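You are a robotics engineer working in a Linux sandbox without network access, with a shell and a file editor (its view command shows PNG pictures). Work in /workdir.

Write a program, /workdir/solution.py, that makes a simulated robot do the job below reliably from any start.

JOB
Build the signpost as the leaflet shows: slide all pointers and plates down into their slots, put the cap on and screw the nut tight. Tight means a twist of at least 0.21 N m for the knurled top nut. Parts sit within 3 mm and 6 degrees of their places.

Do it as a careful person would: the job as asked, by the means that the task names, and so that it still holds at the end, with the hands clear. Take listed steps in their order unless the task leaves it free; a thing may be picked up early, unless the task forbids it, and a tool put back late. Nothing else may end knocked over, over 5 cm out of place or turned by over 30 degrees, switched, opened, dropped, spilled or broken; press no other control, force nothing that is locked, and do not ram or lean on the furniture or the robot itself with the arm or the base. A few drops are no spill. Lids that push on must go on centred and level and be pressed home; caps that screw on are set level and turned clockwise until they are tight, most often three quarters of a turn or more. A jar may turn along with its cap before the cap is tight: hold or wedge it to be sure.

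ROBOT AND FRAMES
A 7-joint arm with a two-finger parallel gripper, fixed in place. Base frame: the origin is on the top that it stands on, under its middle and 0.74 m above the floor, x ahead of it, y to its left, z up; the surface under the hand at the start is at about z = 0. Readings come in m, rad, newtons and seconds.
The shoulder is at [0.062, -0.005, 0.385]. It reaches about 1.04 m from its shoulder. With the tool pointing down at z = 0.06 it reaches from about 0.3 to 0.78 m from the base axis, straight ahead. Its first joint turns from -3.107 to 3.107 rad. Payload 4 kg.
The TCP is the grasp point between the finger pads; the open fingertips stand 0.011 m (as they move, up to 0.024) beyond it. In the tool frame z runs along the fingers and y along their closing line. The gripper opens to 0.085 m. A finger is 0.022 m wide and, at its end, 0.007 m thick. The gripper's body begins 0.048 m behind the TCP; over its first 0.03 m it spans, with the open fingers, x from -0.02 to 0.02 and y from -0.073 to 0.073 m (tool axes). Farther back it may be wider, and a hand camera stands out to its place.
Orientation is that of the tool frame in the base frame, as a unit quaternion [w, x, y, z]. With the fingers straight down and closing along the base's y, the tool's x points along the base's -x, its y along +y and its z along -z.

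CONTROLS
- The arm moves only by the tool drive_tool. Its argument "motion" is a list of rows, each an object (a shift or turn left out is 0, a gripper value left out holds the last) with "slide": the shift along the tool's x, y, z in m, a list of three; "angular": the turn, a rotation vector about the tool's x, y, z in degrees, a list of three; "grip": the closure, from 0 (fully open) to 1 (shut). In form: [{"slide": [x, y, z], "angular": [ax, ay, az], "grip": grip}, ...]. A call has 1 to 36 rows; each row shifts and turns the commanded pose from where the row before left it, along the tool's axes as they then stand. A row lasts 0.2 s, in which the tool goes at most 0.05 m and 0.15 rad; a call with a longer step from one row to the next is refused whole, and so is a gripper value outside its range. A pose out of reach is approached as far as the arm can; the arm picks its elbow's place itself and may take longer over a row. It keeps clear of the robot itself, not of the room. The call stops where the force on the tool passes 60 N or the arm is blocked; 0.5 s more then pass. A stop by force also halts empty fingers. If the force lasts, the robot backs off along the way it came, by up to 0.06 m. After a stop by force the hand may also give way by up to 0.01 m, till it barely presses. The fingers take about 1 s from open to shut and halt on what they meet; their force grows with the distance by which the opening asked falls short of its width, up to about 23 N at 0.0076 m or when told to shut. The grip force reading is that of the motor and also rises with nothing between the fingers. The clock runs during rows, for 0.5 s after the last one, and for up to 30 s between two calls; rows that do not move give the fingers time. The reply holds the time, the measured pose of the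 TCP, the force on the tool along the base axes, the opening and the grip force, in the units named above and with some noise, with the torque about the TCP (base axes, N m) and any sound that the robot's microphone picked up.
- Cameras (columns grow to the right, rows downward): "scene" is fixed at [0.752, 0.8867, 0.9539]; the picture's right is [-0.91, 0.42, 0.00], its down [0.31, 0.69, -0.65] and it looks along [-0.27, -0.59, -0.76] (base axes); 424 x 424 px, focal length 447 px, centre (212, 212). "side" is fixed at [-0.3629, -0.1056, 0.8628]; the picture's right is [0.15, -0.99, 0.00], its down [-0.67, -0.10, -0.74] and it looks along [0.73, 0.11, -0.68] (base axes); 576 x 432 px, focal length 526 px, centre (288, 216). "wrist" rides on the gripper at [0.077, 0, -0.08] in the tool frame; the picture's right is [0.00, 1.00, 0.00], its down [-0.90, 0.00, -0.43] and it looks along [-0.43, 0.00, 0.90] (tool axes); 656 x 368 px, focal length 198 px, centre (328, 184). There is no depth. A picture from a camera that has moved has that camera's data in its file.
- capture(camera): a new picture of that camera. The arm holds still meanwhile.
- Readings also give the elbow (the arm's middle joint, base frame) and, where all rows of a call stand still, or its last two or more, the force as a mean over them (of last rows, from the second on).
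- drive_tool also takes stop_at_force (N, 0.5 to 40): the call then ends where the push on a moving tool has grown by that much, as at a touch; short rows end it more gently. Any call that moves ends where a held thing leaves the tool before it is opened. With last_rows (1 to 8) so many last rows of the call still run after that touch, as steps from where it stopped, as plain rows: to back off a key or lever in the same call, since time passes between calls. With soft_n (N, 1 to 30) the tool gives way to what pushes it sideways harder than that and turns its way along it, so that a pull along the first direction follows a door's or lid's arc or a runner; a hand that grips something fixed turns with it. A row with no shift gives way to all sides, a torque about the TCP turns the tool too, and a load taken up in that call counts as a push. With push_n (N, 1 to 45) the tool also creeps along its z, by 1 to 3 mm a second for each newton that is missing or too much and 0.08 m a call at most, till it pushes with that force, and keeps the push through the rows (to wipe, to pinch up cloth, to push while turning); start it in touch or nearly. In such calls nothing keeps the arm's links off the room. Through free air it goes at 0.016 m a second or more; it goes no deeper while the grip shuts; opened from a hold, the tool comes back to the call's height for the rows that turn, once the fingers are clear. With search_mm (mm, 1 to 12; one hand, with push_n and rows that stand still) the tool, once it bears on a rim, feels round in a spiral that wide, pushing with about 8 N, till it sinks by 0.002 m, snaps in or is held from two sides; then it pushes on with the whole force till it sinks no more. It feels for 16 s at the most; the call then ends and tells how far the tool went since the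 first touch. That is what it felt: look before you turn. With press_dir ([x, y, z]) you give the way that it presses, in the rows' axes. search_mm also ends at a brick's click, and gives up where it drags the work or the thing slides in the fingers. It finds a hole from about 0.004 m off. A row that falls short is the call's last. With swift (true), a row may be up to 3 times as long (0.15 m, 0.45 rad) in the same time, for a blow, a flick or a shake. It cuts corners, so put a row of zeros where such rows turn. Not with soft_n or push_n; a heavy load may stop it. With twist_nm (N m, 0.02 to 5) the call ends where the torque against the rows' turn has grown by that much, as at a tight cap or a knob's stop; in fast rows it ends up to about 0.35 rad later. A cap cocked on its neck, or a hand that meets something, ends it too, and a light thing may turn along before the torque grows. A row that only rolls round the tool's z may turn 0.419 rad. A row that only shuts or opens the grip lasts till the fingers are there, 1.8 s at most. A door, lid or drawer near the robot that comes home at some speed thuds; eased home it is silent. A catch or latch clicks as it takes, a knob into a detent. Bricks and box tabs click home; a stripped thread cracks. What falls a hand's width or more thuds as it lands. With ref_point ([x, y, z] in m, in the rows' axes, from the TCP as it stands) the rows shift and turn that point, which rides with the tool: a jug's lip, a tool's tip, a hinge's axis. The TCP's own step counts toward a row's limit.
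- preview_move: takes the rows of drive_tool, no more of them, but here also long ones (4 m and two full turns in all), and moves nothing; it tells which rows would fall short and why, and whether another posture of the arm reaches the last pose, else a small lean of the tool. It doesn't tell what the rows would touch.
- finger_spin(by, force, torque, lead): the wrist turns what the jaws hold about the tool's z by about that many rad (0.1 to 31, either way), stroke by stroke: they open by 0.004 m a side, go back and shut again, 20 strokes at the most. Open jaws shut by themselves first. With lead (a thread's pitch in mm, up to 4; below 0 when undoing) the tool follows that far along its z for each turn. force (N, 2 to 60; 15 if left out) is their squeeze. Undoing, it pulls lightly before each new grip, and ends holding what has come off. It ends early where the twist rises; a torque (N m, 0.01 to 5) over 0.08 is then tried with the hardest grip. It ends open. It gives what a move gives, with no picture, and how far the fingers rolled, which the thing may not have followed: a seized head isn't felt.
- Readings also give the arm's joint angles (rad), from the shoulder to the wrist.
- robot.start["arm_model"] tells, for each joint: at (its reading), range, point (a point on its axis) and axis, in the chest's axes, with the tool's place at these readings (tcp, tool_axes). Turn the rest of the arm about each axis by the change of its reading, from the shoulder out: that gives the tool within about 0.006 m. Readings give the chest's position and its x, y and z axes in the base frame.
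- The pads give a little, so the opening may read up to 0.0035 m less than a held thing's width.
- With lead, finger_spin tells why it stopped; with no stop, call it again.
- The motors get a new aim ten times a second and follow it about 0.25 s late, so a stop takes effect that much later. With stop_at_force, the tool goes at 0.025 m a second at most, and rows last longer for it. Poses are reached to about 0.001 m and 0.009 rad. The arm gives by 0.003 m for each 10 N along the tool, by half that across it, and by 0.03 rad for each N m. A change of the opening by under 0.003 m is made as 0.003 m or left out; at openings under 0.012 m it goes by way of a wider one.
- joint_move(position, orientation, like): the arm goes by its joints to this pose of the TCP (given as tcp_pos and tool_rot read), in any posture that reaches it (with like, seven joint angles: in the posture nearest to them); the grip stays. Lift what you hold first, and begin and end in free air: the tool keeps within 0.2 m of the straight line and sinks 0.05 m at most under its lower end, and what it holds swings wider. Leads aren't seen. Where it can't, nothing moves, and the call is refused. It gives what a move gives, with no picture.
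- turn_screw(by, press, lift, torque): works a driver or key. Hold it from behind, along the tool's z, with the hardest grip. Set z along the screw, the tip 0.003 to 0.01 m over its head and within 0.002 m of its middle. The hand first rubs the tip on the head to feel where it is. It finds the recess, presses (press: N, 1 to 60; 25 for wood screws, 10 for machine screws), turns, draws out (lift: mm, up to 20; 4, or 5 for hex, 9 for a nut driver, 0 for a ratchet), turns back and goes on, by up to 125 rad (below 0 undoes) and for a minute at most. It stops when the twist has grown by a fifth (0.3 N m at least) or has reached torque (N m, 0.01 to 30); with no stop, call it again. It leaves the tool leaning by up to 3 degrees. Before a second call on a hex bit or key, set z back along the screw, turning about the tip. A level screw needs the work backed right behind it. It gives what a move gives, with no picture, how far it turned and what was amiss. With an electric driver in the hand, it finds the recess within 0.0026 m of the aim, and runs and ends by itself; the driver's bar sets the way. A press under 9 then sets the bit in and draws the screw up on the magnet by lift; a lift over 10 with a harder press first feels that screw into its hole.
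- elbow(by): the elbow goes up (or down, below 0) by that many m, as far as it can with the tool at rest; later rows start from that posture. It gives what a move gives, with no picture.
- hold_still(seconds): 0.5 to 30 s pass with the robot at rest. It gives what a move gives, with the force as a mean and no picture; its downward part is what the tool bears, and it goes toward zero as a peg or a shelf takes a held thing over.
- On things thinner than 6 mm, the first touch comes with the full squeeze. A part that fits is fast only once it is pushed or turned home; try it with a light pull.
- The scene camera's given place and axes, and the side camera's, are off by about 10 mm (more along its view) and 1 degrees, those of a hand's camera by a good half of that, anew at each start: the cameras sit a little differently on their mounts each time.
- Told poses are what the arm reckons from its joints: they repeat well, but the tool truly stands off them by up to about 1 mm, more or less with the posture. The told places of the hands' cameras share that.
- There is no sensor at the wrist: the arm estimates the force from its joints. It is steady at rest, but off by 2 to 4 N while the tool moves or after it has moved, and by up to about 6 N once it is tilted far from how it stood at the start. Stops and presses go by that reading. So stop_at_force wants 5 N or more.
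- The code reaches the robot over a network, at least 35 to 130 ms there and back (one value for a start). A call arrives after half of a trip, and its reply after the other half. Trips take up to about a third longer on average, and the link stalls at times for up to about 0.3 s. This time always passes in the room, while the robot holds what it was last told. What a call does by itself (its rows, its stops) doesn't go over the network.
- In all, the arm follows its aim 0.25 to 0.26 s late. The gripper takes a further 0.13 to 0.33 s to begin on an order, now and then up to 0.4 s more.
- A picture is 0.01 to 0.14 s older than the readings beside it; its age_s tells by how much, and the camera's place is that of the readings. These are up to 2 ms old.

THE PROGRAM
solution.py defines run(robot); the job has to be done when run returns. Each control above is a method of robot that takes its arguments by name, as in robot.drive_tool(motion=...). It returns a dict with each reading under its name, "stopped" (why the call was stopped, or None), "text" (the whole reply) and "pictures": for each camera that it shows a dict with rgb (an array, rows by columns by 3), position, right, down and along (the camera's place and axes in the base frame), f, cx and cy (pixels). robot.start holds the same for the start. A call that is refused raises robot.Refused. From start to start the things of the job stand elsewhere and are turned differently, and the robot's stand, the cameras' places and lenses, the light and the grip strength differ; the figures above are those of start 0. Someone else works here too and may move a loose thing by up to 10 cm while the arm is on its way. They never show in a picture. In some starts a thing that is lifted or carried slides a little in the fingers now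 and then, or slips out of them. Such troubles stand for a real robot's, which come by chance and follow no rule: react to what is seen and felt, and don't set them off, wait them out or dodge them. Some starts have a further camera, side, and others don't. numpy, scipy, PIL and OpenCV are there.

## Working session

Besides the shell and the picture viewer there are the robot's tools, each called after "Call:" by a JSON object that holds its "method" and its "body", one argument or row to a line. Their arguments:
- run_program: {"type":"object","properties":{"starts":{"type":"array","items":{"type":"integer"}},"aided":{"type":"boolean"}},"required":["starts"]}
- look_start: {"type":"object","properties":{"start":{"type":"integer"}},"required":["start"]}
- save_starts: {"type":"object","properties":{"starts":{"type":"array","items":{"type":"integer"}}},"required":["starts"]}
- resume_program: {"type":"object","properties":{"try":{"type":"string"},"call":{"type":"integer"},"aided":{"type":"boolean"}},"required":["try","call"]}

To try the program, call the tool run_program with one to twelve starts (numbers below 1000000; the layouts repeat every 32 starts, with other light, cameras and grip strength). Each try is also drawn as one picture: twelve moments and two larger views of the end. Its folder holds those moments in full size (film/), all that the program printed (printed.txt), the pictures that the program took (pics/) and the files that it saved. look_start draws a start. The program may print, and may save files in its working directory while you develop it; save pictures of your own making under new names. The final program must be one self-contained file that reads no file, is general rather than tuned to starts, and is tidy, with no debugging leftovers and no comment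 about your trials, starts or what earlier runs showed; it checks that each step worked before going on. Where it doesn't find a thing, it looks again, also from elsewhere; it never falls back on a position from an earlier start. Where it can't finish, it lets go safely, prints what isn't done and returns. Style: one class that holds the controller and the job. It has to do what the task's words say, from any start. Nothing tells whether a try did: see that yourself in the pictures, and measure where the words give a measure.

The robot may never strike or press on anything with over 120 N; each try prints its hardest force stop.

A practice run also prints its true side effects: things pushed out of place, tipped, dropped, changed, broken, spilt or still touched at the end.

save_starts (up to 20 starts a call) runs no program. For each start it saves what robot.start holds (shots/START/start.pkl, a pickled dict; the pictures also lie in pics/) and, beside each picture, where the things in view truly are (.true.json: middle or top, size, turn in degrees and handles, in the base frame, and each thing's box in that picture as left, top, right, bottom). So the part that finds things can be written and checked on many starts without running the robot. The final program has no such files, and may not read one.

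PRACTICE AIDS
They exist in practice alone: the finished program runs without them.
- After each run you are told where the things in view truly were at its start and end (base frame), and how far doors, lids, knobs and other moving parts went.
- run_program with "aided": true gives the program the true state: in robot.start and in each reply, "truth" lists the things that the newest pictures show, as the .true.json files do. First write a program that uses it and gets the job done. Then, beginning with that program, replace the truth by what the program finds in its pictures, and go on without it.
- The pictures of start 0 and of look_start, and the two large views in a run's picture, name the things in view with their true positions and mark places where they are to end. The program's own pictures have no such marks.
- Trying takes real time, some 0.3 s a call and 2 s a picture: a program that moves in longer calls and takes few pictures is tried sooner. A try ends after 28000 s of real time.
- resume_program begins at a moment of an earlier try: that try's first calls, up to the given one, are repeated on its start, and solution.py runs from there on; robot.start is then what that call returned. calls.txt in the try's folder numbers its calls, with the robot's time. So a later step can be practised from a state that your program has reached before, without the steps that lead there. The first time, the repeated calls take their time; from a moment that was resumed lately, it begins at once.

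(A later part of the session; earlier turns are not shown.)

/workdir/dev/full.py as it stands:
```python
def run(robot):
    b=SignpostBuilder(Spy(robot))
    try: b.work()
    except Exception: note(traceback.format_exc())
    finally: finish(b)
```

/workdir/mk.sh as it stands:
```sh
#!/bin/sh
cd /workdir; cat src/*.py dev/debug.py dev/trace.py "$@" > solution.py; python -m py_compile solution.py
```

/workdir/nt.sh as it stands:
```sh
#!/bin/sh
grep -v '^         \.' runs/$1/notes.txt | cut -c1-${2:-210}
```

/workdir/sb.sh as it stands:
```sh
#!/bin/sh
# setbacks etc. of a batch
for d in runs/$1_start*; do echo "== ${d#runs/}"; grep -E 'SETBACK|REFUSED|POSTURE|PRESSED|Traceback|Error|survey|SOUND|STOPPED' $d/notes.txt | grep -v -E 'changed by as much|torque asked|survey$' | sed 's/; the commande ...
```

```bash
cd /workdir; export OMP_NUM_THREADS=1; ./nt.sh 072_start241 200
```

```text
[ 786|  28] 348 locate blue pointer d[-2  0 -1] yaw-0 tilt91/90 0.82 0.69/0.48
[ 803|  41] 356  picked (x2 z0 l0* T) last [0.79, 1, 0.82]
[ 826|  67] 377  gauge (x2 z0 l0* T) w 0.004 [ 0.2  0.   1.2 -0.   0.1  0. ] d[ 2  4 25] yaw-1 tilt90/91 m 0.26
[ 832|  72] call 379 drive_tool STOPPED stopped in row 8: the force on the tool changed by as much as was asked; the commanded pose now lies on the row's line, as far along as the tool got
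[ 835|  74] 381  let go
[ 835|  74] 381  parked
[ 842|  82] 385 locate blue pointer d[-1  0  0] yaw-0 tilt90/90 0.83 0.71/0.48
[ 861|  94] 392  picked (x95 z0 l-0* edge) last [0.86, 1, 0.89]
[ 861|  97] 392   explored 3
[ 878| 116] 402  gauge (x95 z0 l-0* edge) w 0.0547 [-0.2  0.1  0.7 -0.   0.1  0. ] d[0 0 0] yaw-14 tilt90/90 m 0.89
[ 884| 120] call 404 drive_tool STOPPED stopped in row 8: the force on the tool changed by as much as was asked; the commanded pose now lies on the row's line, as far along as the tool got
[ 887| 122] 406  let go
[ 887| 122] 406  parked
[ 900| 133] 414 locate blue pointer d[ 0  1 -1] yaw15 tilt90/90 0.64 0.68/0.48
[ 920| 147] 423  picked (x90 z19 l20) last [0.66, 1, 0.87]
[ 936| 167] 433  gauge (x90 z19 l20) w 0.004 [-0.5 -0.1  1.  -0.   0.1 -0. ] d[ 0  0 -1] yaw0 tilt0/0 m 0.88
[ 945| 175] 437  let go
[ 945| 175] 437  parked
[ 956| 185] 441 locate blue pointer d[ 0  0 -1] yaw0 tilt0/0 0.56 0.73/0.54
[ 970| 196] 448  picked (x42 z19 l-0) last [0.77, 1, 0.67]
[ 990| 218] 458  gauge (x42 z19 l-0) w 0.004 [-1.  -0.  -0.3 -0.   0.4  0. ] d[ 0 -1 -1] yaw0 tilt0/0 m 0.84
[ 999| 228] 470   steps 8 sight [0.1 0. ] [ 0.1 -0.1] [ 0.3 -0.1]
[1005| 234] 473  let go
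[1010| 238] 476 height blue pointer -1 d[0 0 2] yaw-0 tilt0/1
[1010| 238] BUILT
[1010| 238] end 5
```

```bash
cd /workdir; export OMP_NUM_THREADS=1; rm -rf src_073; cp -r src src_073; ./mk.sh dev/full.py; df -h /workdir | tail -1
```

```text
/dev/vda        252G  3.5G   78G   5% /
```

Call:
{"method": "run_program", "body": {
  "starts": [273,216,217,218,219,220,221,222,223,239,243,244],
  "aided": true
}}

```text
start 273: the program ran to its end; ended at 1366 s after 642 calls; force stops 0; side effects: none; picture: runs/073_start273/film.png
truly, at the start (base frame, m): yellow pointer middle [-0.017, -0.245, 0.028], turned 171.0 degrees; pink pointer middle [0.288, -0.111, 0.04], turned 131.0 degrees; brown pointer middle [0.059, -0.389, 0.028], turned -135.0 degrees; blue pointer middle [0.702, -0.587, 0.019], turned 70.0 degrees; red pointer middle [0.517, -0.742, 0.028], turned -31.0 degrees; green pointer middle [0.415, -0.502, 0.028], turned 135.0 degrees; snowflake plate middle [0.239, -0.434, 0.051], turned -121.0 degrees; house name plate middle [0.162, -0.387, 0.051], turned -121.0 degrees; post cap middle [0.237, -0.319, 0.008], turned 110.0 degrees; knurled top nut middle [0.488, -0.515, 0.013], turned -123.0 degrees
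truly, at the end (base frame, m): yellow pointer middle [0.301, -0.316, 0.186], turned 135.0 degrees; pink pointer middle [0.301, -0.316, 0.131], turned 135.0 degrees; brown pointer middle [0.301, -0.315, 0.076], turned 135.0 degrees; blue pointer middle [0.462, -0.476, 0.186], turned -45.0 degrees; red pointer middle [0.463, -0.476, 0.131], turned -45.0 degrees; green pointer middle [0.462, -0.477, 0.076], turned -45.0 degrees; snowflake plate middle [0.37, -0.408, 0.091], turned -135.0 degrees; house name plate middle [0.37, -0.408, 0.174], turned -135.0 degrees; post cap middle [0.382, -0.397, 0.225], turned 45.0 degrees; knurled top nut middle [0.382, -0.396, 0.246], turned -166.0 degrees; plate stand middle [0.201, -0.411, 0.013], turned -31.0 degrees; pointer stand middle [0.256, -0.157, 0.014], turned -48.0 degrees
Setback: no hold on the blue pointer was in reach.

start 216: the program ran to its end; ended at 1424 s after 668 calls; force stops 0; side effects: none; picture: runs/073_start216/film.png
truly, at the start (base frame, m): yellow pointer middle [0.464, -0.151, 0.005], turned 32.0 degrees; pink pointer middle [0.253, -0.078, 0.04], turned -98.0 degrees; brown pointer middle [0.445, 0.167, 0.028], turned 100.0 degrees; blue pointer middle [0.248, 0.402, 0.031], turned -107.0 degrees; red pointer middle [0.402, 0.701, 0.028], turned -104.0 degrees; green pointer middle [0.218, 0.665, 0.04], turned 159.0 degrees; snowflake plate middle [0.367, 0.189, 0.051], turned 4.0 degrees; house name plate middle [0.373, 0.099, 0.051], turned 4.0 degrees; post cap middle [0.469, 0.418, 0.008], turned -166.0 degrees; knurled top nut middle [0.213, 0.193, 0.013], turned 122.0 degrees
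truly, at the end (base frame, m): yellow pointer middle [0.26, 0.186, 0.186], turned -90.0 degrees; pink pointer middle [0.26, 0.186, 0.131], turned -90.0 degrees; brown pointer middle [0.26, 0.186, 0.076], turned -90.0 degrees; blue pointer middle [0.26, 0.414, 0.186], turned 90.0 degrees; red pointer middle [0.26, 0.414, 0.131], turned 90.0 degrees; green pointer middle [0.26, 0.414, 0.076], turned 90.0 degrees; snowflake plate middle [0.277, 0.3, 0.091], turned 0.0 degrees; house name plate middle [0.277, 0.3, 0.174], turned 0.0 degrees; post cap middle [0.26, 0.3, 0.225], turned -180.0 degrees; knurled top nut middle [0.26, 0.3, 0.246], turned 172.0 degrees; plate stand middle [0.377, 0.146, 0.013], turned 89.0 degrees

start 217: the program ran to its end; ended at 1344 s after 616 calls; force stops 0; side effects: none; picture: runs/073_start217/film.png
truly, at the start (base frame, m): yellow pointer middle [0.569, -0.025, 0.008], turned -144.0 degrees; pink pointer middle [0.551, 0.247, 0.028], turned 149.0 degrees; brown pointer middle [0.77, 0.278, 0.04], turned 65.0 degrees; blue pointer middle [0.13, -0.272, 0.04], turned 41.0 degrees; red pointer middle [0.258, -0.351, 0.028], turned 47.0 degrees; green pointer middle [0.323, -0.194, 0.028], turned 133.0 degrees; snowflake plate middle [0.357, 0.152, 0.051], turned 98.0 degrees; house name plate middle [0.446, 0.164, 0.051], turned 98.0 degrees; post cap middle [0.345, -0.12, 0.008], turned 140.0 degrees; knurled top nut middle [0.485, 0.065, 0.013], turned 101.0 degrees
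truly, at the end (base frame, m): yellow pointer middle [0.533, 0.052, 0.186], turned 45.0 degrees; pink pointer middle [0.533, 0.052, 0.131], turned 45.0 degrees; brown pointer middle [0.533, 0.052, 0.076], turned 45.0 degrees; blue pointer middle [0.372, -0.109, 0.186], turned -135.0 degrees; red pointer middle [0.372, -0.109, 0.131], turned -135.0 degrees; green pointer middle [0.372, -0.109, 0.076], turned -135.0 degrees; snowflake plate middle [0.441, -0.016, 0.091], turned 135.0 degrees; house name plate middle [0.44, -0.016, 0.174], turned 135.0 degrees; post cap middle [0.453, -0.028, 0.225], turned 45.0 degrees; knurled top nut middle [0.453, -0.028, 0.246], turned 104.0 degrees; plate stand middle [0.401, 0.158, 0.013], turned -172.0 degrees

start 218: the program ran to its end; ended at 3788 s after 1982 calls; force stops 0; side effects: none; picture: runs/073_start218/film.png
truly, at the start (base frame, m): yellow pointer middle [0.235, 0.302, 0.04], turned -170.0 degrees; pink pointer middle [0.509, 0.126, 0.028], turned -9.0 degrees; brown pointer middle [0.311, 0.397, 0.04], turned -10.0 degrees; blue pointer middle [0.597, 0.312, 0.032], turned -161.0 degrees; red pointer middle [0.871, 0.154, 0.028], turned -40.0 degrees; green pointer middle [0.89, 0.343, 0.04], turned -6.0 degrees; snowflake plate middle [0.411, 0.22, 0.051], turned -80.0 degrees; house name plate middle [0.322, 0.205, 0.051], turned -80.0 degrees; post cap middle [0.672, 0.217, 0.008], turned 55.0 degrees; knurled top nut middle [0.861, 0.421, 0.013], turned -163.0 degrees
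truly, at the end (base frame, m): yellow pointer middle [0.386, 0.34, 0.186], turned 180.0 degrees; pink pointer middle [0.386, 0.34, 0.131], turned 180.0 degrees; brown pointer middle [0.386, 0.34, 0.076], turned 180.0 degrees; blue pointer middle [0.614, 0.34, 0.186], turned 0.0 degrees; red pointer middle [0.614, 0.34, 0.131], turned 0.0 degrees; green pointer middle [0.614, 0.34, 0.076], turned 0.0 degrees; snowflake plate middle [0.5, 0.323, 0.091], turned -90.0 degrees; house name plate middle [0.5, 0.322, 0.174], turned -90.0 degrees; post cap middle [0.501, 0.339, 0.225], turned 90.0 degrees; knurled top nut middle [0.708, 0.787, 0.013], turned 79.0 degrees; pointer stand middle [0.872, 0.29, 0.014], turned -6.0 degrees
Setback: the arm stopped: the held thing left the tool; the commanded pose is now the measured one.
Setback: the knurled top nut was not found.
Setback: the knurled top nut was not found.
Setback: the knurled top nut was not found.
Setback: the knurled top nut was not found.
Setback: the knurled top nut was not found.
Setback: the knurled top nut was not found.
Setback: the knurled top nut was not found.
Setback: the knurled top nut was not found.
Setback: the knurled top nut was not found.
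Setback: the knurled top nut was not found.
Setback: the knurled top nut was not found.
Setback: the knurled top nut was not found.
Setback: the knurled top nut was not found.
Setback: the knurled top nut was not found.
Setback: the knurled top nut was not found.
Setback: the knurled top nut was not found.
Setback: the knurled top nut was not found.
Setback: the knurled top nut was not found.
Setback: the knurled top nut was not found.
Not done: knurled top nut

start 219: the program ran to its end; ended at 1276 s after 605 calls; force stops 0; side effects: none; picture: runs/073_start219/film.png
truly, at the start (base frame, m): yellow pointer middle [0.47, -0.325, 0.034], turned -97.0 degrees; pink pointer middle [0.789, -0.161, 0.033], turned 87.0 degrees; brown pointer middle [0.725, -0.349, 0.035], turned 14.0 degrees; blue pointer middle [0.267, -0.134, 0.028], turned 90.0 degrees; red pointer middle [0.068, -0.238, 0.028], turned -179.0 degrees; green pointer middle [0.187, -0.452, 0.028], turned -171.0 degrees; snowflake plate middle [0.61, -0.194, 0.051], turned 91.0 degrees; house name plate middle [0.7, -0.193, 0.051], turned 91.0 degrees; post cap middle [0.389, -0.344, 0.008], turned -125.0 degrees; knurled top nut middle [0.335, -0.271, 0.013], turned 100.0 degrees
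truly, at the end (base frame, m): yellow pointer middle [0.614, -0.34, 0.186], turned 0.0 degrees; pink pointer middle [0.614, -0.34, 0.131], turned 0.0 degrees; brown pointer middle [0.614, -0.34, 0.076], turned 0.0 degrees; blue pointer middle [0.386, -0.34, 0.186], turned -180.0 degrees; red pointer middle [0.386, -0.34, 0.131], turned 180.0 degrees; green pointer middle [0.386, -0.34, 0.076], turned -180.0 degrees; snowflake plate middle [0.5, -0.323, 0.091], turned 90.0 degrees; house name plate middle [0.5, -0.323, 0.174], turned 90.0 degrees; post cap middle [0.5, -0.34, 0.225], turned -90.0 degrees; knurled top nut middle [0.5, -0.34, 0.246], turned 42.0 degrees; plate stand middle [0.655, -0.194, 0.013], turned -179.0 degrees

start 220: the program ran to its end; ended at 1172 s after 557 calls; force stops 0; side effects: none; picture: runs/073_start220/film.png
truly, at the start (base frame, m): yellow pointer middle [0.317, 0.107, 0.04], turned -121.0 degrees; pink pointer middle [0.291, 0.286, 0.028], turned 53.0 degrees; brown pointer middle [0.403, -0.157, 0.028], turned -100.0 degrees; blue pointer middle [0.734, 0.529, 0.028], turned 49.0 degrees; red pointer middle [0.924, 0.29, 0.028], turned -15.0 degrees; green pointer middle [0.672, 0.142, 0.028], turned -78.0 degrees; snowflake plate middle [0.545, 0.053, 0.051], turned -43.0 degrees; house name plate middle [0.484, -0.013, 0.051], turned -43.0 degrees; post cap middle [0.7, 0.273, 0.008], turned -28.0 degrees; knurled top nut middle [0.733, 0.341, 0.013], turned -30.0 degrees
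truly, at the end (base frame, m): yellow pointer middle [0.457, 0.16, 0.186], turned -135.0 degrees; pink pointer middle [0.457, 0.16, 0.131], turned -135.0 degrees; brown pointer middle [0.457, 0.16, 0.076], turned -135.0 degrees; blue pointer middle [0.618, 0.321, 0.186], turned 45.0 degrees; red pointer middle [0.618, 0.321, 0.131], turned 45.0 degrees; green pointer middle [0.618, 0.321, 0.076], turned 45.0 degrees; snowflake plate middle [0.55, 0.228, 0.091], turned -45.0 degrees; house name plate middle [0.549, 0.228, 0.174], turned -45.0 degrees; post cap middle [0.538, 0.241, 0.225], turned -45.0 degrees; knurled top nut middle [0.537, 0.241, 0.246], turned 7.0 degrees; plate stand middle [0.514, 0.02, 0.013], turned 47.0 degrees; pointer stand middle [0.317, 0.151, 0.014], turned 63.0 degrees

start 221: the program ran to its end; ended at 1619 s after 756 calls; force stops 0; side effects: none; picture: runs/073_start221/film.png
truly, at the start (base frame, m): yellow pointer middle [0.326, -0.27, 0.028], turned 75.0 degrees; pink pointer middle [0.142, -0.275, 0.04], turned -71.0 degrees; brown pointer middle [0.221, -0.229, 0.04], turned -70.0 degrees; blue pointer middle [0.33, 0.303, 0.028], turned 0.0 degrees; red pointer middle [0.377, 0.475, 0.028], turned 52.0 degrees; green pointer middle [0.265, 0.18, 0.034], turned -5.0 degrees; snowflake plate middle [0.348, 0.04, 0.051], turned 31.0 degrees; house name plate middle [0.394, -0.037, 0.051], turned 31.0 degrees; post cap middle [0.155, 0.376, 0.008], turned -124.0 degrees; knurled top nut middle [0.133, 0.465, 0.013], turned 18.0 degrees
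truly, at the end (base frame, m): yellow pointer middle [0.21, 0.036, 0.186], turned -90.0 degrees; pink pointer middle [0.21, 0.036, 0.131], turned -90.0 degrees; brown pointer middle [0.21, 0.036, 0.076], turned -90.0 degrees; blue pointer middle [0.21, 0.264, 0.186], turned 90.0 degrees; red pointer middle [0.21, 0.264, 0.131], turned 90.0 degrees; green pointer middle [0.21, 0.264, 0.076], turned 90.0 degrees; snowflake plate middle [0.227, 0.149, 0.091], turned 0.0 degrees; house name plate middle [0.227, 0.15, 0.174], turned 0.0 degrees; post cap middle [0.21, 0.15, 0.225], turned 180.0 degrees; knurled top nut middle [0.21, 0.15, 0.246], turned 21.0 degrees; plate stand middle [0.371, 0.001, 0.013], turned 121.0 degrees
Setback: the green pointer is not in the hand.
Setback: no hold on the green pointer was in reach.
Setback: the brown pointer would not go in.

start 222: the program ran to its end; ended at 1081 s after 499 calls; force stops 0; side effects: none; picture: runs/073_start222/film.png
truly, at the start (base frame, m): yellow pointer middle [0.431, -0.141, 0.033], turned -2.0 degrees; pink pointer middle [0.378, 0.252, 0.028], turned 126.0 degrees; brown pointer middle [0.264, -0.188, 0.04], turned -87.0 degrees; blue pointer middle [0.309, 0.578, 0.04], turned 84.0 degrees; red pointer middle [0.155, 0.45, 0.028], turned -66.0 degrees; green pointer middle [0.217, 0.219, 0.034], turned -100.0 degrees; snowflake plate middle [0.418, 0.109, 0.051], turned 8.0 degrees; house name plate middle [0.431, 0.02, 0.051], turned 8.0 degrees; post cap middle [0.549, 0.475, 0.008], turned -139.0 degrees; knurled top nut middle [0.343, 0.074, 0.013], turned -160.0 degrees
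truly, at the end (base frame, m): yellow pointer middle [0.26, 0.086, 0.186], turned -90.0 degrees; pink pointer middle [0.26, 0.086, 0.131], turned -90.0 degrees; brown pointer middle [0.26, 0.086, 0.076], turned -90.0 degrees; blue pointer middle [0.261, 0.314, 0.186], turned 90.0 degrees; red pointer middle [0.26, 0.314, 0.131], turned 90.0 degrees; green pointer middle [0.26, 0.314, 0.076], turned 90.0 degrees; snowflake plate middle [0.277, 0.2, 0.091], turned 0.0 degrees; house name plate middle [0.277, 0.199, 0.174], turned 0.0 degrees; post cap middle [0.261, 0.2, 0.225], turned -90.0 degrees; knurled top nut middle [0.26, 0.2, 0.246], turned -70.0 degrees; plate stand middle [0.425, 0.065, 0.013], turned 98.0 degrees

start 223: the program ran to its end; ended at 1809 s after 796 calls; force stops 0; side effects: none; picture: runs/073_start223/film.png
truly, at the start (base frame, m): yellow pointer middle [0.339, -0.146, 0.028], turned 56.0 degrees; pink pointer middle [0.378, -0.002, 0.04], turned 45.0 degrees; brown pointer middle [0.435, 0.155, 0.028], turned 47.0 degrees; blue pointer middle [0.83, 0.482, 0.04], turned 42.0 degrees; red pointer middle [0.777, 0.189, 0.028], turned 42.0 degrees; green pointer middle [0.659, 0.32, 0.028], turned -101.0 degrees; snowflake plate middle [0.607, 0.154, 0.051], turned -39.0 degrees; house name plate middle [0.551, 0.084, 0.051], turned -39.0 degrees; post cap middle [0.662, 0.548, 0.008], turned 2.0 degrees; knurled top nut middle [0.736, 0.597, 0.013], turned 138.0 degrees
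truly, at the end (base frame, m): yellow pointer middle [0.457, 0.16, 0.186], turned -135.0 degrees; pink pointer middle [0.457, 0.16, 0.131], turned -135.0 degrees; brown pointer middle [0.457, 0.16, 0.076], turned -135.0 degrees; blue pointer middle [0.618, 0.321, 0.186], turned 45.0 degrees; red pointer middle [0.618, 0.321, 0.131], turned 45.0 degrees; green pointer middle [0.618, 0.321, 0.076], turned 45.0 degrees; snowflake plate middle [0.55, 0.228, 0.091], turned -45.0 degrees; house name plate middle [0.549, 0.229, 0.174], turned -45.0 degrees; post cap middle [0.537, 0.24, 0.225], turned 45.0 degrees; knurled top nut middle [0.537, 0.241, 0.246], turned -135.0 degrees; plate stand middle [0.596, 0.089, 0.013], turned 26.0 degrees
Setback: the red pointer is not in the hand.
Setback: the arm stopped: it fell short.
Setback: the knurled top nut is not in the hand.
Setback: the arm stopped: the held thing left the tool; the commanded pose is now the measured one.
Setback: no hold on the snowflake plate was in reach.
Setback: the arm stopped: stopped in row 6: the held thing left the tool; the commanded pose is now the measured one.

start 239: the program ran to its end; ended at 1138 s after 535 calls; force stops 0; side effects: none; picture: runs/073_start239/film.png
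truly, at the start (base frame, m): yellow pointer middle [0.192, -0.267, 0.028], turned 61.0 degrees; pink pointer middle [0.496, -0.005, 0.03], turned -59.0 degrees; brown pointer middle [0.442, 0.175, 0.032], turned 34.0 degrees; blue pointer middle [0.69, 0.122, 0.028], turned -41.0 degrees; red pointer middle [0.811, 0.132, 0.034], turned -29.0 degrees; green pointer middle [0.698, 0.343, 0.038], turned -38.0 degrees; snowflake plate middle [0.358, -0.017, 0.051], turned -26.0 degrees; house name plate middle [0.32, -0.098, 0.051], turned -26.0 degrees; post cap middle [0.584, 0.084, 0.008], turned -132.0 degrees; knurled top nut middle [0.683, -0.02, 0.013], turned -60.0 degrees; plate stand middle [0.339, -0.057, 0.013], turned 64.0 degrees
truly, at the end (base frame, m): yellow pointer middle [0.316, 0.018, 0.186], turned -135.0 degrees; pink pointer middle [0.315, 0.019, 0.131], turned -135.0 degrees; brown pointer middle [0.316, 0.018, 0.076], turned -135.0 degrees; blue pointer middle [0.477, 0.179, 0.186], turned 45.0 degrees; red pointer middle [0.477, 0.179, 0.131], turned 45.0 degrees; green pointer middle [0.477, 0.179, 0.076], turned 45.0 degrees; snowflake plate middle [0.408, 0.087, 0.091], turned -45.0 degrees; house name plate middle [0.408, 0.087, 0.174], turned -45.0 degrees; post cap middle [0.396, 0.099, 0.225], turned -135.0 degrees; knurled top nut middle [0.396, 0.099, 0.246], turned -21.0 degrees; plate stand middle [0.339, -0.057, 0.013], turned 64.0 degrees

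start 243: the program ran to its end; ended at 1495 s after 661 calls; force stops 0; side effects: none; picture: runs/073_start243/film.png
truly, at the start (base frame, m): yellow pointer middle [0.615, 0.17, 0.028], turned 62.0 degrees; pink pointer middle [0.379, -0.039, 0.028], turned -87.0 degrees; brown pointer middle [0.483, 0.218, 0.01], turned -143.0 degrees; blue pointer middle [0.879, 0.348, 0.033], turned -54.0 degrees; red pointer middle [0.578, 0.562, 0.028], turned -126.0 degrees; green pointer middle [0.917, 0.5, 0.028], turned 61.0 degrees; snowflake plate middle [0.483, 0.162, 0.051], turned -52.0 degrees; house name plate middle [0.412, 0.106, 0.051], turned -52.0 degrees; post cap middle [0.636, 0.397, 0.008], turned -48.0 degrees; knurled top nut middle [0.585, 0.45, 0.013], turned 74.0 degrees
truly, at the end (base frame, m): yellow pointer middle [0.386, 0.23, 0.186], turned -135.0 degrees; pink pointer middle [0.386, 0.23, 0.131], turned -135.0 degrees; brown pointer middle [0.386, 0.231, 0.076], turned -135.0 degrees; blue pointer middle [0.547, 0.392, 0.186], turned 45.0 degrees; red pointer middle [0.547, 0.392, 0.131], turned 45.0 degrees; green pointer middle [0.547, 0.392, 0.076], turned 45.0 degrees; snowflake plate middle [0.479, 0.299, 0.091], turned -45.0 degrees; house name plate middle [0.479, 0.299, 0.174], turned -45.0 degrees; post cap middle [0.467, 0.311, 0.225], turned -45.0 degrees; knurled top nut middle [0.467, 0.311, 0.246], turned 174.0 degrees; plate stand middle [0.447, 0.134, 0.013], turned 38.0 degrees
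Setback: no hold on the brown pointer was in reach.

start 244: the program ran to its end; ended at 1277 s after 588 calls; force stops 0; side effects: none; picture: runs/073_start244/film.png
truly, at the start (base frame, m): yellow pointer middle [0.119, 0.31, 0.019], turned 11.0 degrees; pink pointer middle [0.323, 0.127, 0.028], turned -15.0 degrees; brown pointer middle [0.606, 0.344, 0.031], turned 24.0 degrees; blue pointer middle [0.615, 0.256, 0.028], turned 174.0 degrees; red pointer middle [0.864, 0.232, 0.037], turned -69.0 degrees; green pointer middle [0.481, 0.18, 0.028], turned -83.0 degrees; snowflake plate middle [0.365, 0.217, 0.051], turned -98.0 degrees; house name plate middle [0.276, 0.23, 0.051], turned -98.0 degrees; post cap middle [0.585, 0.173, 0.008], turned -87.0 degrees; knurled top nut middle [0.491, 0.44, 0.013], turned -66.0 degrees
truly, at the end (base frame, m): yellow pointer middle [0.386, 0.34, 0.186], turned 180.0 degrees; pink pointer middle [0.386, 0.34, 0.131], turned 180.0 degrees; brown pointer middle [0.386, 0.34, 0.076], turned 180.0 degrees; blue pointer middle [0.614, 0.34, 0.186], turned 0.0 degrees; red pointer middle [0.614, 0.339, 0.131], turned 0.0 degrees; green pointer middle [0.614, 0.34, 0.076], turned 0.0 degrees; snowflake plate middle [0.501, 0.322, 0.091], turned -89.0 degrees; house name plate middle [0.501, 0.323, 0.174], turned -90.0 degrees; post cap middle [0.5, 0.34, 0.225], turned -90.0 degrees; knurled top nut middle [0.5, 0.34, 0.246], turned -65.0 degrees; plate stand middle [0.32, 0.223, 0.013], turned -8.0 degrees; leaflet middle [0.766, 0.56, 0.133], turned 6.0 degrees
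```

```bash
cd /workdir; cp tmp/final_067.py solution.py; ./nt.sh 073_start218 230 | sed -n '/height post cap/,$p' | head -40; ./nt.sh 073_start218 230 | grep -n -i nut | head -12; ./sb.sh 073 | grep -v -E 'knurl.*not found|survey \| knurl' | head -90
```

```text
[1038|1734] 549 height post cap -1 d[-1  0  0] yaw-0 tilt0/0
[1051|1747] 555 locate knurled top nut d[0 0 0] yaw0 tilt0/0 0.78 
[1066|1759] 562  picked (x0 z26 l-0) last [0.73, 1, 0.83]
[1072|1766] call 567 joint_move STOPPED the held thing left the tool; the commanded pose is now the measured one
[1072|1766] 567 SETBACK the arm stopped: the held thing left the tool @ build fit_in over_seat go_to_best travel swing
[1135|1910] 586 survey | knurl 0.00 None
[1140|1916] 589   explored 2
[1160|1932] 600 survey | knurl 0.00 None
[1175|1945] 609 survey | knurl 0.00 None
[1200|1965] 622 survey | knurl 0.00 None
[1205|1969] 624   explored 2
[1214|1975] call 626 POSTURE [ 0.62  0.01 -0.04  1.54 -0.64  1.44  0.41] [ 0.49  0.01 -0.16  1.54 -0.64  1.43  0.41]
[1216|1977] call 627 POSTURE [ 0.82 -0.02  0.    2.13 -0.01  1.1  -0.12] [ 0.55 -0.01 -0.26  2.12 -0.01  1.09 -0.11]
[1225|1986] 633 survey | knurl 0.00 None
[1228|1989] 635   explored 2
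[1245|2003] 645 survey | knurl 0.00 None
[1245|2003] 645 SETBACK the knurled top nut was not found @ build fetch locate
[1273|2027] 660 survey | knurl 0.00 None
[1277|2031] 662   explored 2
[1285|2038] call 664 POSTURE [ 0.85  0.01  0.    2.1  -0.01  1.1  -0.16] [ 0.72  0.01 -0.14  2.1  -0.01  1.1  -0.16]
[1292|2045] 670 survey | knurl 0.00 None
[1296|2048] 672   explored 2
[1310|2059] 680 survey | knurl 0.00 None
[1315|2064] 683   explored 2
[1336|2081] 693 survey | knurl 0.00 None
[1340|2085] 695   explored 3
[1356|2097] 701   explored 2
[1365|2105] 707 survey | knurl 0.00 None
[1370|2110] 710   explored 3
[1386|2122] 719 survey | knurl 0.00 None
[1386|2122] 719 SETBACK the knurled top nut was not found @ build fetch locate
[1391|2128] 722   explored 2
[1408|2141] 732 survey | knurl 0.00 None
[1424|2154] 741 survey | knurl 0.00 None
[1427|2158] 743   explored 2
[1446|2174] 753 survey | knurl 0.00 None
[1452|2179] 756   explored 2
[1467|2193] 765 survey | knurl 0.00 None
[1473|2197] 768   explored 2
[1480|2203] call 770 POSTURE [ 0.86 -0.01  0.    2.12 -0.06  1.08 -0.84] [ 0.69  0.   -0.17  2.11 -0.06  1.08 -0.84]
31:[ 387| 849] 179 in the way of red pointer : knurled top nut
32:[ 410| 877] 186 locate knurled top nut d[0 1 0] yaw-0 tilt0/0 0.84 
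89:[1051|1747] 555 locate knurled top nut d[0 0 0] yaw0 tilt0/0 0.78 
104:[1245|2003] 645 SETBACK the knurled top nut was not found @ build fetch locate
118:[1386|2122] 719 SETBACK the knurled top nut was not found @ build fetch locate
130:[1513|2231] 790 SETBACK the knurled top nut was not found @ build fetch locate
144:[1646|2343] 863 SETBACK the knurled top nut was not found @ build fetch locate
156:[1795|2471] 940 SETBACK the knurled top nut was not found @ build fetch locate
169:[1932|2594] 1014 SETBACK the knurled top nut was not found @ build fetch locate
183:[2085|2732] 1091 SETBACK the knurled top nut was not found @ build fetch locate
198:[2233|2866] 1170 SETBACK the knurled top nut was not found @ build fetch locate
213:[2362|2982] 1241 SETBACK the knurled top nut was not found @ build fetch locate
== 073_start216
[  72] 29 survey | yello 0.25 d[-1 -2 -1] yaw-1 tilt90/90 | house 0.41 d[-1  0  2] yaw1 tilt0/0
[ 736] REFUSED joint_move it found no way there; nothing moved from [-0.41  0.45 -0.08  1.77  0.06  0.95  0.86] to [-0.59  1.   -0.04  2.   -0.86  1.34 -0.83] [0.369 0.082 0.211]
[ 736] REFUSED joint_move it found no way there; nothing moved from [-0.41  0.45 -0.08  1.77  0.06  0.95  0.86] to [-0.77  1.55  0.    2.23 -1.79  1.73 -2.52] [ 0.496 -0.008  0.14 ]
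[ 747] REFUSED joint_move it found no way there; nothing moved from [-0.63  1.1  -0.13  1.9  -1.18  1.49 -0.68] to [-0.77  1.55  0.    2.23 -1.79  1.73 -2.52] [ 0.496 -0.008  0.14 ]
[ 747] REFUSED joint_move it found no way there; nothing moved from [-0.63  1.1  -0.13  1.9  -1.18  1.49 -0.68] to [-1.    1.45  0.    2.04 -1.61  1.59 -2.8 ] [ 0.496 -0.108  0.14 ]
[1408] call 658 drive_tool STOPPED stopped in row 3: the torque grew by the amount asked
== 073_start217
[  59] 23 survey | red p 0.15 d[1 1 1] yaw-0 tilt1/0
[ 158] call 46 POSTURE [-0.64 -0.06  0.05  2.2  -0.28  0.24 -1.33] [-0.5  -0.07  0.19  2.21 -0.26  0.24 -1.35]
[ 297] 117 PRESSED green pointer 0.071
[1329] call 610 drive_tool STOPPED stopped in row 11: the torque grew by the amount asked
== 073_start218
[  47] 22 survey | secon 0.35 [869. 267.  14.]
[ 381] 176 PRESSED brown pointer 0.072
[1072] call 567 joint_move STOPPED the held thing left the tool
[1072] 567 SETBACK the arm stopped: the held thing left the tool @ build fit_in over_seat go_to_best travel swing
[1214] call 626 POSTURE [ 0.62  0.01 -0.04  1.54 -0.64  1.44  0.41] [ 0.49  0.01 -0.16  1.54 -0.64  1.43  0.41]
[1216] call 627 POSTURE [ 0.82 -0.02  0.    2.13 -0.01  1.1  -0.12] [ 0.55 -0.01 -0.26  2.12 -0.01  1.09 -0.11]
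[1285] call 664 POSTURE [ 0.85  0.01  0.    2.1  -0.01  1.1  -0.16] [ 0.72  0.01 -0.14  2.1  -0.01  1.1  -0.16]
[1480] call 770 POSTURE [ 0.86 -0.01  0.    2.12 -0.06  1.08 -0.84] [ 0.69  0.   -0.17  2.11 -0.06  1.08 -0.84]
[1549] call 808 POSTURE [ 1.06 -0.01  0.    2.12  0.    1.1  -0.01] [ 0.45  0.   -0.59  2.11  0.    1.1  -0.01]
[1881] call 984 POSTURE [ 0.88  0.04  0.    2.07 -0.04  1.09 -0.52] [ 0.77  0.04 -0.12  2.07 -0.03  1.09 -0.53]
[1972] call 1034 POSTURE [-0.3   1.03  1.94  1.   -0.02  0.27  0.65] [-0.28  0.96  1.79  1.    0.46  0.29  0.3 ]
[2076] call 1085 POSTURE [ 0.79 -0.02  0.    2.13 -0.01  1.1  -0.1 ] [ 0.46 -0.01 -0.33  2.12 -0.01  1.1  -0.09]
[2149] call 1124 POSTURE [ 0.77 -0.04  0.    2.15 -0.    1.1  -0.08] [ 0.65 -0.04 -0.12  2.15 -0.01  1.1  -0.07]
[2270] call 1188 POSTURE [ 0.9   0.01  0.    2.1  -0.01  1.1  -0.2 ] [ 0.75  0.01 -0.14  2.1  -0.01  1.1  -0.19]
[2355] call 1235 POSTURE [ 0.91 -0.06  0.    2.17 -0.04  1.09 -0.54] [ 0.77 -0.06 -0.13  2.17 -0.05  1.09 -0.53]
[2473] call 1294 POSTURE [ 0.87 -0.01  0.    2.12 -0.04  1.09 -0.51] [ 1.06 -0.02  0.18  2.13 -0.03  1.09 -0.52]
[2542] call 1331 POSTURE [ 0.84 -0.02  0.    2.13 -0.04  1.09 -0.48] [ 0.42 -0.01 -0.42  2.12 -0.04  1.09 -0.48]
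[2629] call 1379 POSTURE [ 0.81 -0.    0.54  2.3  -0.04  0.82  0.34] [ 0.96 -0.    0.69  2.3  -0.04  0.82  0.34]
[2663] call 1395 POSTURE [ 0.72 -0.04  0.    2.15 -0.08  1.05 -1.38] [ 0.5  -0.04 -0.21  2.14 -0.09  1.04 -1.37]
[2821] call 1478 POSTURE [ 0.89 -0.05 -0.09  1.42  0.01  1.52  0.04] [ 0.74 -0.04 -0.22  1.41  0.    1.52  0.06]
[2966] call 1556 POSTURE [0.69 0.62 1.54 1.4  0.78 1.02 0.06] [ 0.67  0.53  1.38  1.4   0.94  1.11 -0.03]
[2995] call 1570 POSTURE [ 0.89  0.01  0.    2.1  -0.01  1.1  -0.19] [ 0.74  0.01 -0.15  2.1  -0.01  1.1  -0.19]
[3018] call 1582 POSTURE [ 0.74 -0.05  0.    2.16 -0.    1.1  -0.05] [ 0.88 -0.06  0.13  2.17  0.01  1.1  -0.07]
[3065] call 1606 POSTURE [ 0.88 -0.01  0.    2.12 -0.06  1.08 -0.86] [ 0.43  0.   -0.44  2.11 -0.06  1.08 -0.85]
[3184] call 1667 POSTURE [ 0.94 -0.    0.    2.11 -0.02  1.1  -0.24] [ 0.81  0.   -0.13  2.11 -0.02  1.09 -0.25]
[3226] call 1691 POSTURE [ 0.79  0.06 -0.1   1.72 -0.25  0.84  0.12] [ 0.66  0.06 -0.24  1.72 -0.23  0.83  0.1 ]
[3340] call 1744 POSTURE [0.97 0.02 0.   2.09 0.01 1.1  0.07] [ 0.62  0.03 -0.35  2.08  0.02  1.1   0.04]
[3437] call 1795 POSTURE [ 0.8  -0.05  0.    2.16 -0.06  1.08 -0.78] [ 0.64 -0.04 -0.16  2.15 -0.06  1.08 -0.78]
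[3553] call 1857 POSTURE [ 0.32 -0.62  0.64  1.67 -1.06  1.51 -0.13] [-0.09 -0.46  0.6   1.66 -1.28  1.83  0.  ]
[3630] call 1894 POSTURE [ 0.87 -0.03  0.    2.14 -0.01  1.1  -0.17] [ 0.7  -0.03 -0.16  2.14 -0.02  1.1  -0.17]
[3678] call 1920 POSTURE [ 0.85  0.02  0.    2.09 -0.06  1.08 -0.83] [ 0.68  0.02 -0.18  2.09 -0.06  1.08 -0.84]
[3743] call 1954 POSTURE [ 0.97 -0.02  0.    2.13 -0.02  1.1  -0.26] [ 0.84 -0.02 -0.12  2.13 -0.02  1.1  -0.26]
== 073_start219
[ 311] 139 PRESSED green pointer 0.072
[ 617] 294 PRESSED pink pointer 0.023000000000000003
[1261] call 599 drive_tool STOPPED stopped in row 3: the torque grew by the amount asked
== 073_start220
[  54] 24 survey | house 0.43 d[-1  0 -1] yaw-0 tilt1/0 | secon 0.41 [884. 427.  14.]
[ 417] 190 PRESSED red pointer 0.022000000000000002
[ 792] REFUSED joint_move it found no way there; nothing moved from [ 0.09  1.48 -0.15  0.29  0.36  1.3   1.35] to [ 0.47  0.69  0.03  0.23 -0.02  1.99  0.32] [0.586 0.265 0.6  ]
[1157] call 550 drive_tool STOPPED stopped in row 3: the torque grew by the amount asked
== 073_start221
[  30] call 9 POSTURE [ 0.85 -0.05  0.    2.27  0.    0.92 -2.24] [ 0.67 -0.05 -0.17  2.27 -0.01  0.92 -2.23]
[  56] 24 survey | brown 0.13 d[ -2   9 -14] yaw177 tilt4/0
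[ 309] call 133 drive_tool STOPPED stopped in row 1: the held thing left the tool
[ 310] 135 SETBACK the green pointer is not in the hand @ build fit_in gauge check_grip
[ 385] 153 SETBACK no hold on the green pointer was in reach @ build fetch pick
[ 674] 311 SETBACK the brown pointer would not go in @ build fit_in
[1061] call 514 POSTURE [ 0.88 -0.06  0.02  2.1   0.23  1.37  0.63] [ 0.74 -0.05 -0.12  2.1   0.23  1.37  0.63]
[1063] call 515 POSTURE [0.9  0.01 0.   2.27 0.24 1.15 0.54] [ 0.75  0.02 -0.15  2.27  0.24  1.15  0.54]
[1068] call 522 POSTURE [0.9  0.   0.   2.28 0.24 1.14 0.55] [ 0.74  0.01 -0.16  2.27  0.24  1.14  0.55]
[1214] call 594 POSTURE [ 0.57  0.04  0.    2.13 -0.11  1.12  2.62] [ 0.37  0.04 -0.21  2.13 -0.09  1.12  2.61]
[1220] call 601 POSTURE [ 0.59 -0.    0.    2.12 -0.09  1.15  2.59] [ 0.36  0.01 -0.22  2.1  -0.09  1.15  2.59]
[1603] call 750 drive_tool STOPPED stopped in row 6: the torque grew by the amount asked
== 073_start222
[  48] 23 survey | house 0.35 d[ 3 -5  2] yaw-1 tilt5/0 | brown 0.37 d[-2 -5 -5] yaw-0 tilt2/0
[ 844] call 467 POSTURE [ 0.78 -0.    0.    1.97  0.    1.18  0.01] [ 0.62 -0.   -0.15  1.96  0.    1.18  0.01]
[1066] call 493 drive_tool STOPPED stopped in row 8: the torque grew by the amount asked
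== 073_start223
[ 286] 130 PRESSED brown pointer 0.071
[ 416] call 182 drive_tool STOPPED stopped in row 1: the held thing left the tool
[ 418] 184 SETBACK the red pointer is not in the hand @ build fit_in gauge check_grip
[ 506] 196 SETBACK the arm stopped: it fell short @ build fetch pick drag move
[ 781] 338 PRESSED pink pointer 0.018000000000000002
[ 862] call 383 drive_tool STOPPED stopped in row 9: the held thing left the tool
[ 862] 383 SETBACK the knurled top nut is not in the hand @ build make_way park check_grip
[1094] call 501 joint_move STOPPED the held thing left the tool
[1094] 501 SETBACK the arm stopped: the held thing left the tool @ build fit_in over_seat go_to_best travel swing
[1173] 522 SETBACK no hold on the snowflake plate was in reach @ build fetch pick
[1241] call 557 drive_tool STOPPED stopped in row 6: the held thing left the tool
[1241] 557 SETBACK the arm stopped: stopped in row 6: the held thing left the tool @ build fetch pick move
[1241] call 558 drive_tool STOPPED stopped in row 1: the held thing left the tool
[1794] call 790 drive_tool STOPPED stopped in row 3: the torque grew by the amount asked
== 073_start239
[ 265] call 113 POSTURE [ 0.11  0.05  0.    2.19 -0.16  0.76  0.79] [ 0.22  0.05  0.13  2.2  -0.17  0.76  0.8 ]
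[ 304] 142 PRESSED brown pointer 0.06999999999999999
[1120] call 528 drive_tool STOPPED stopped in row 24: the torque grew by the amount asked
```

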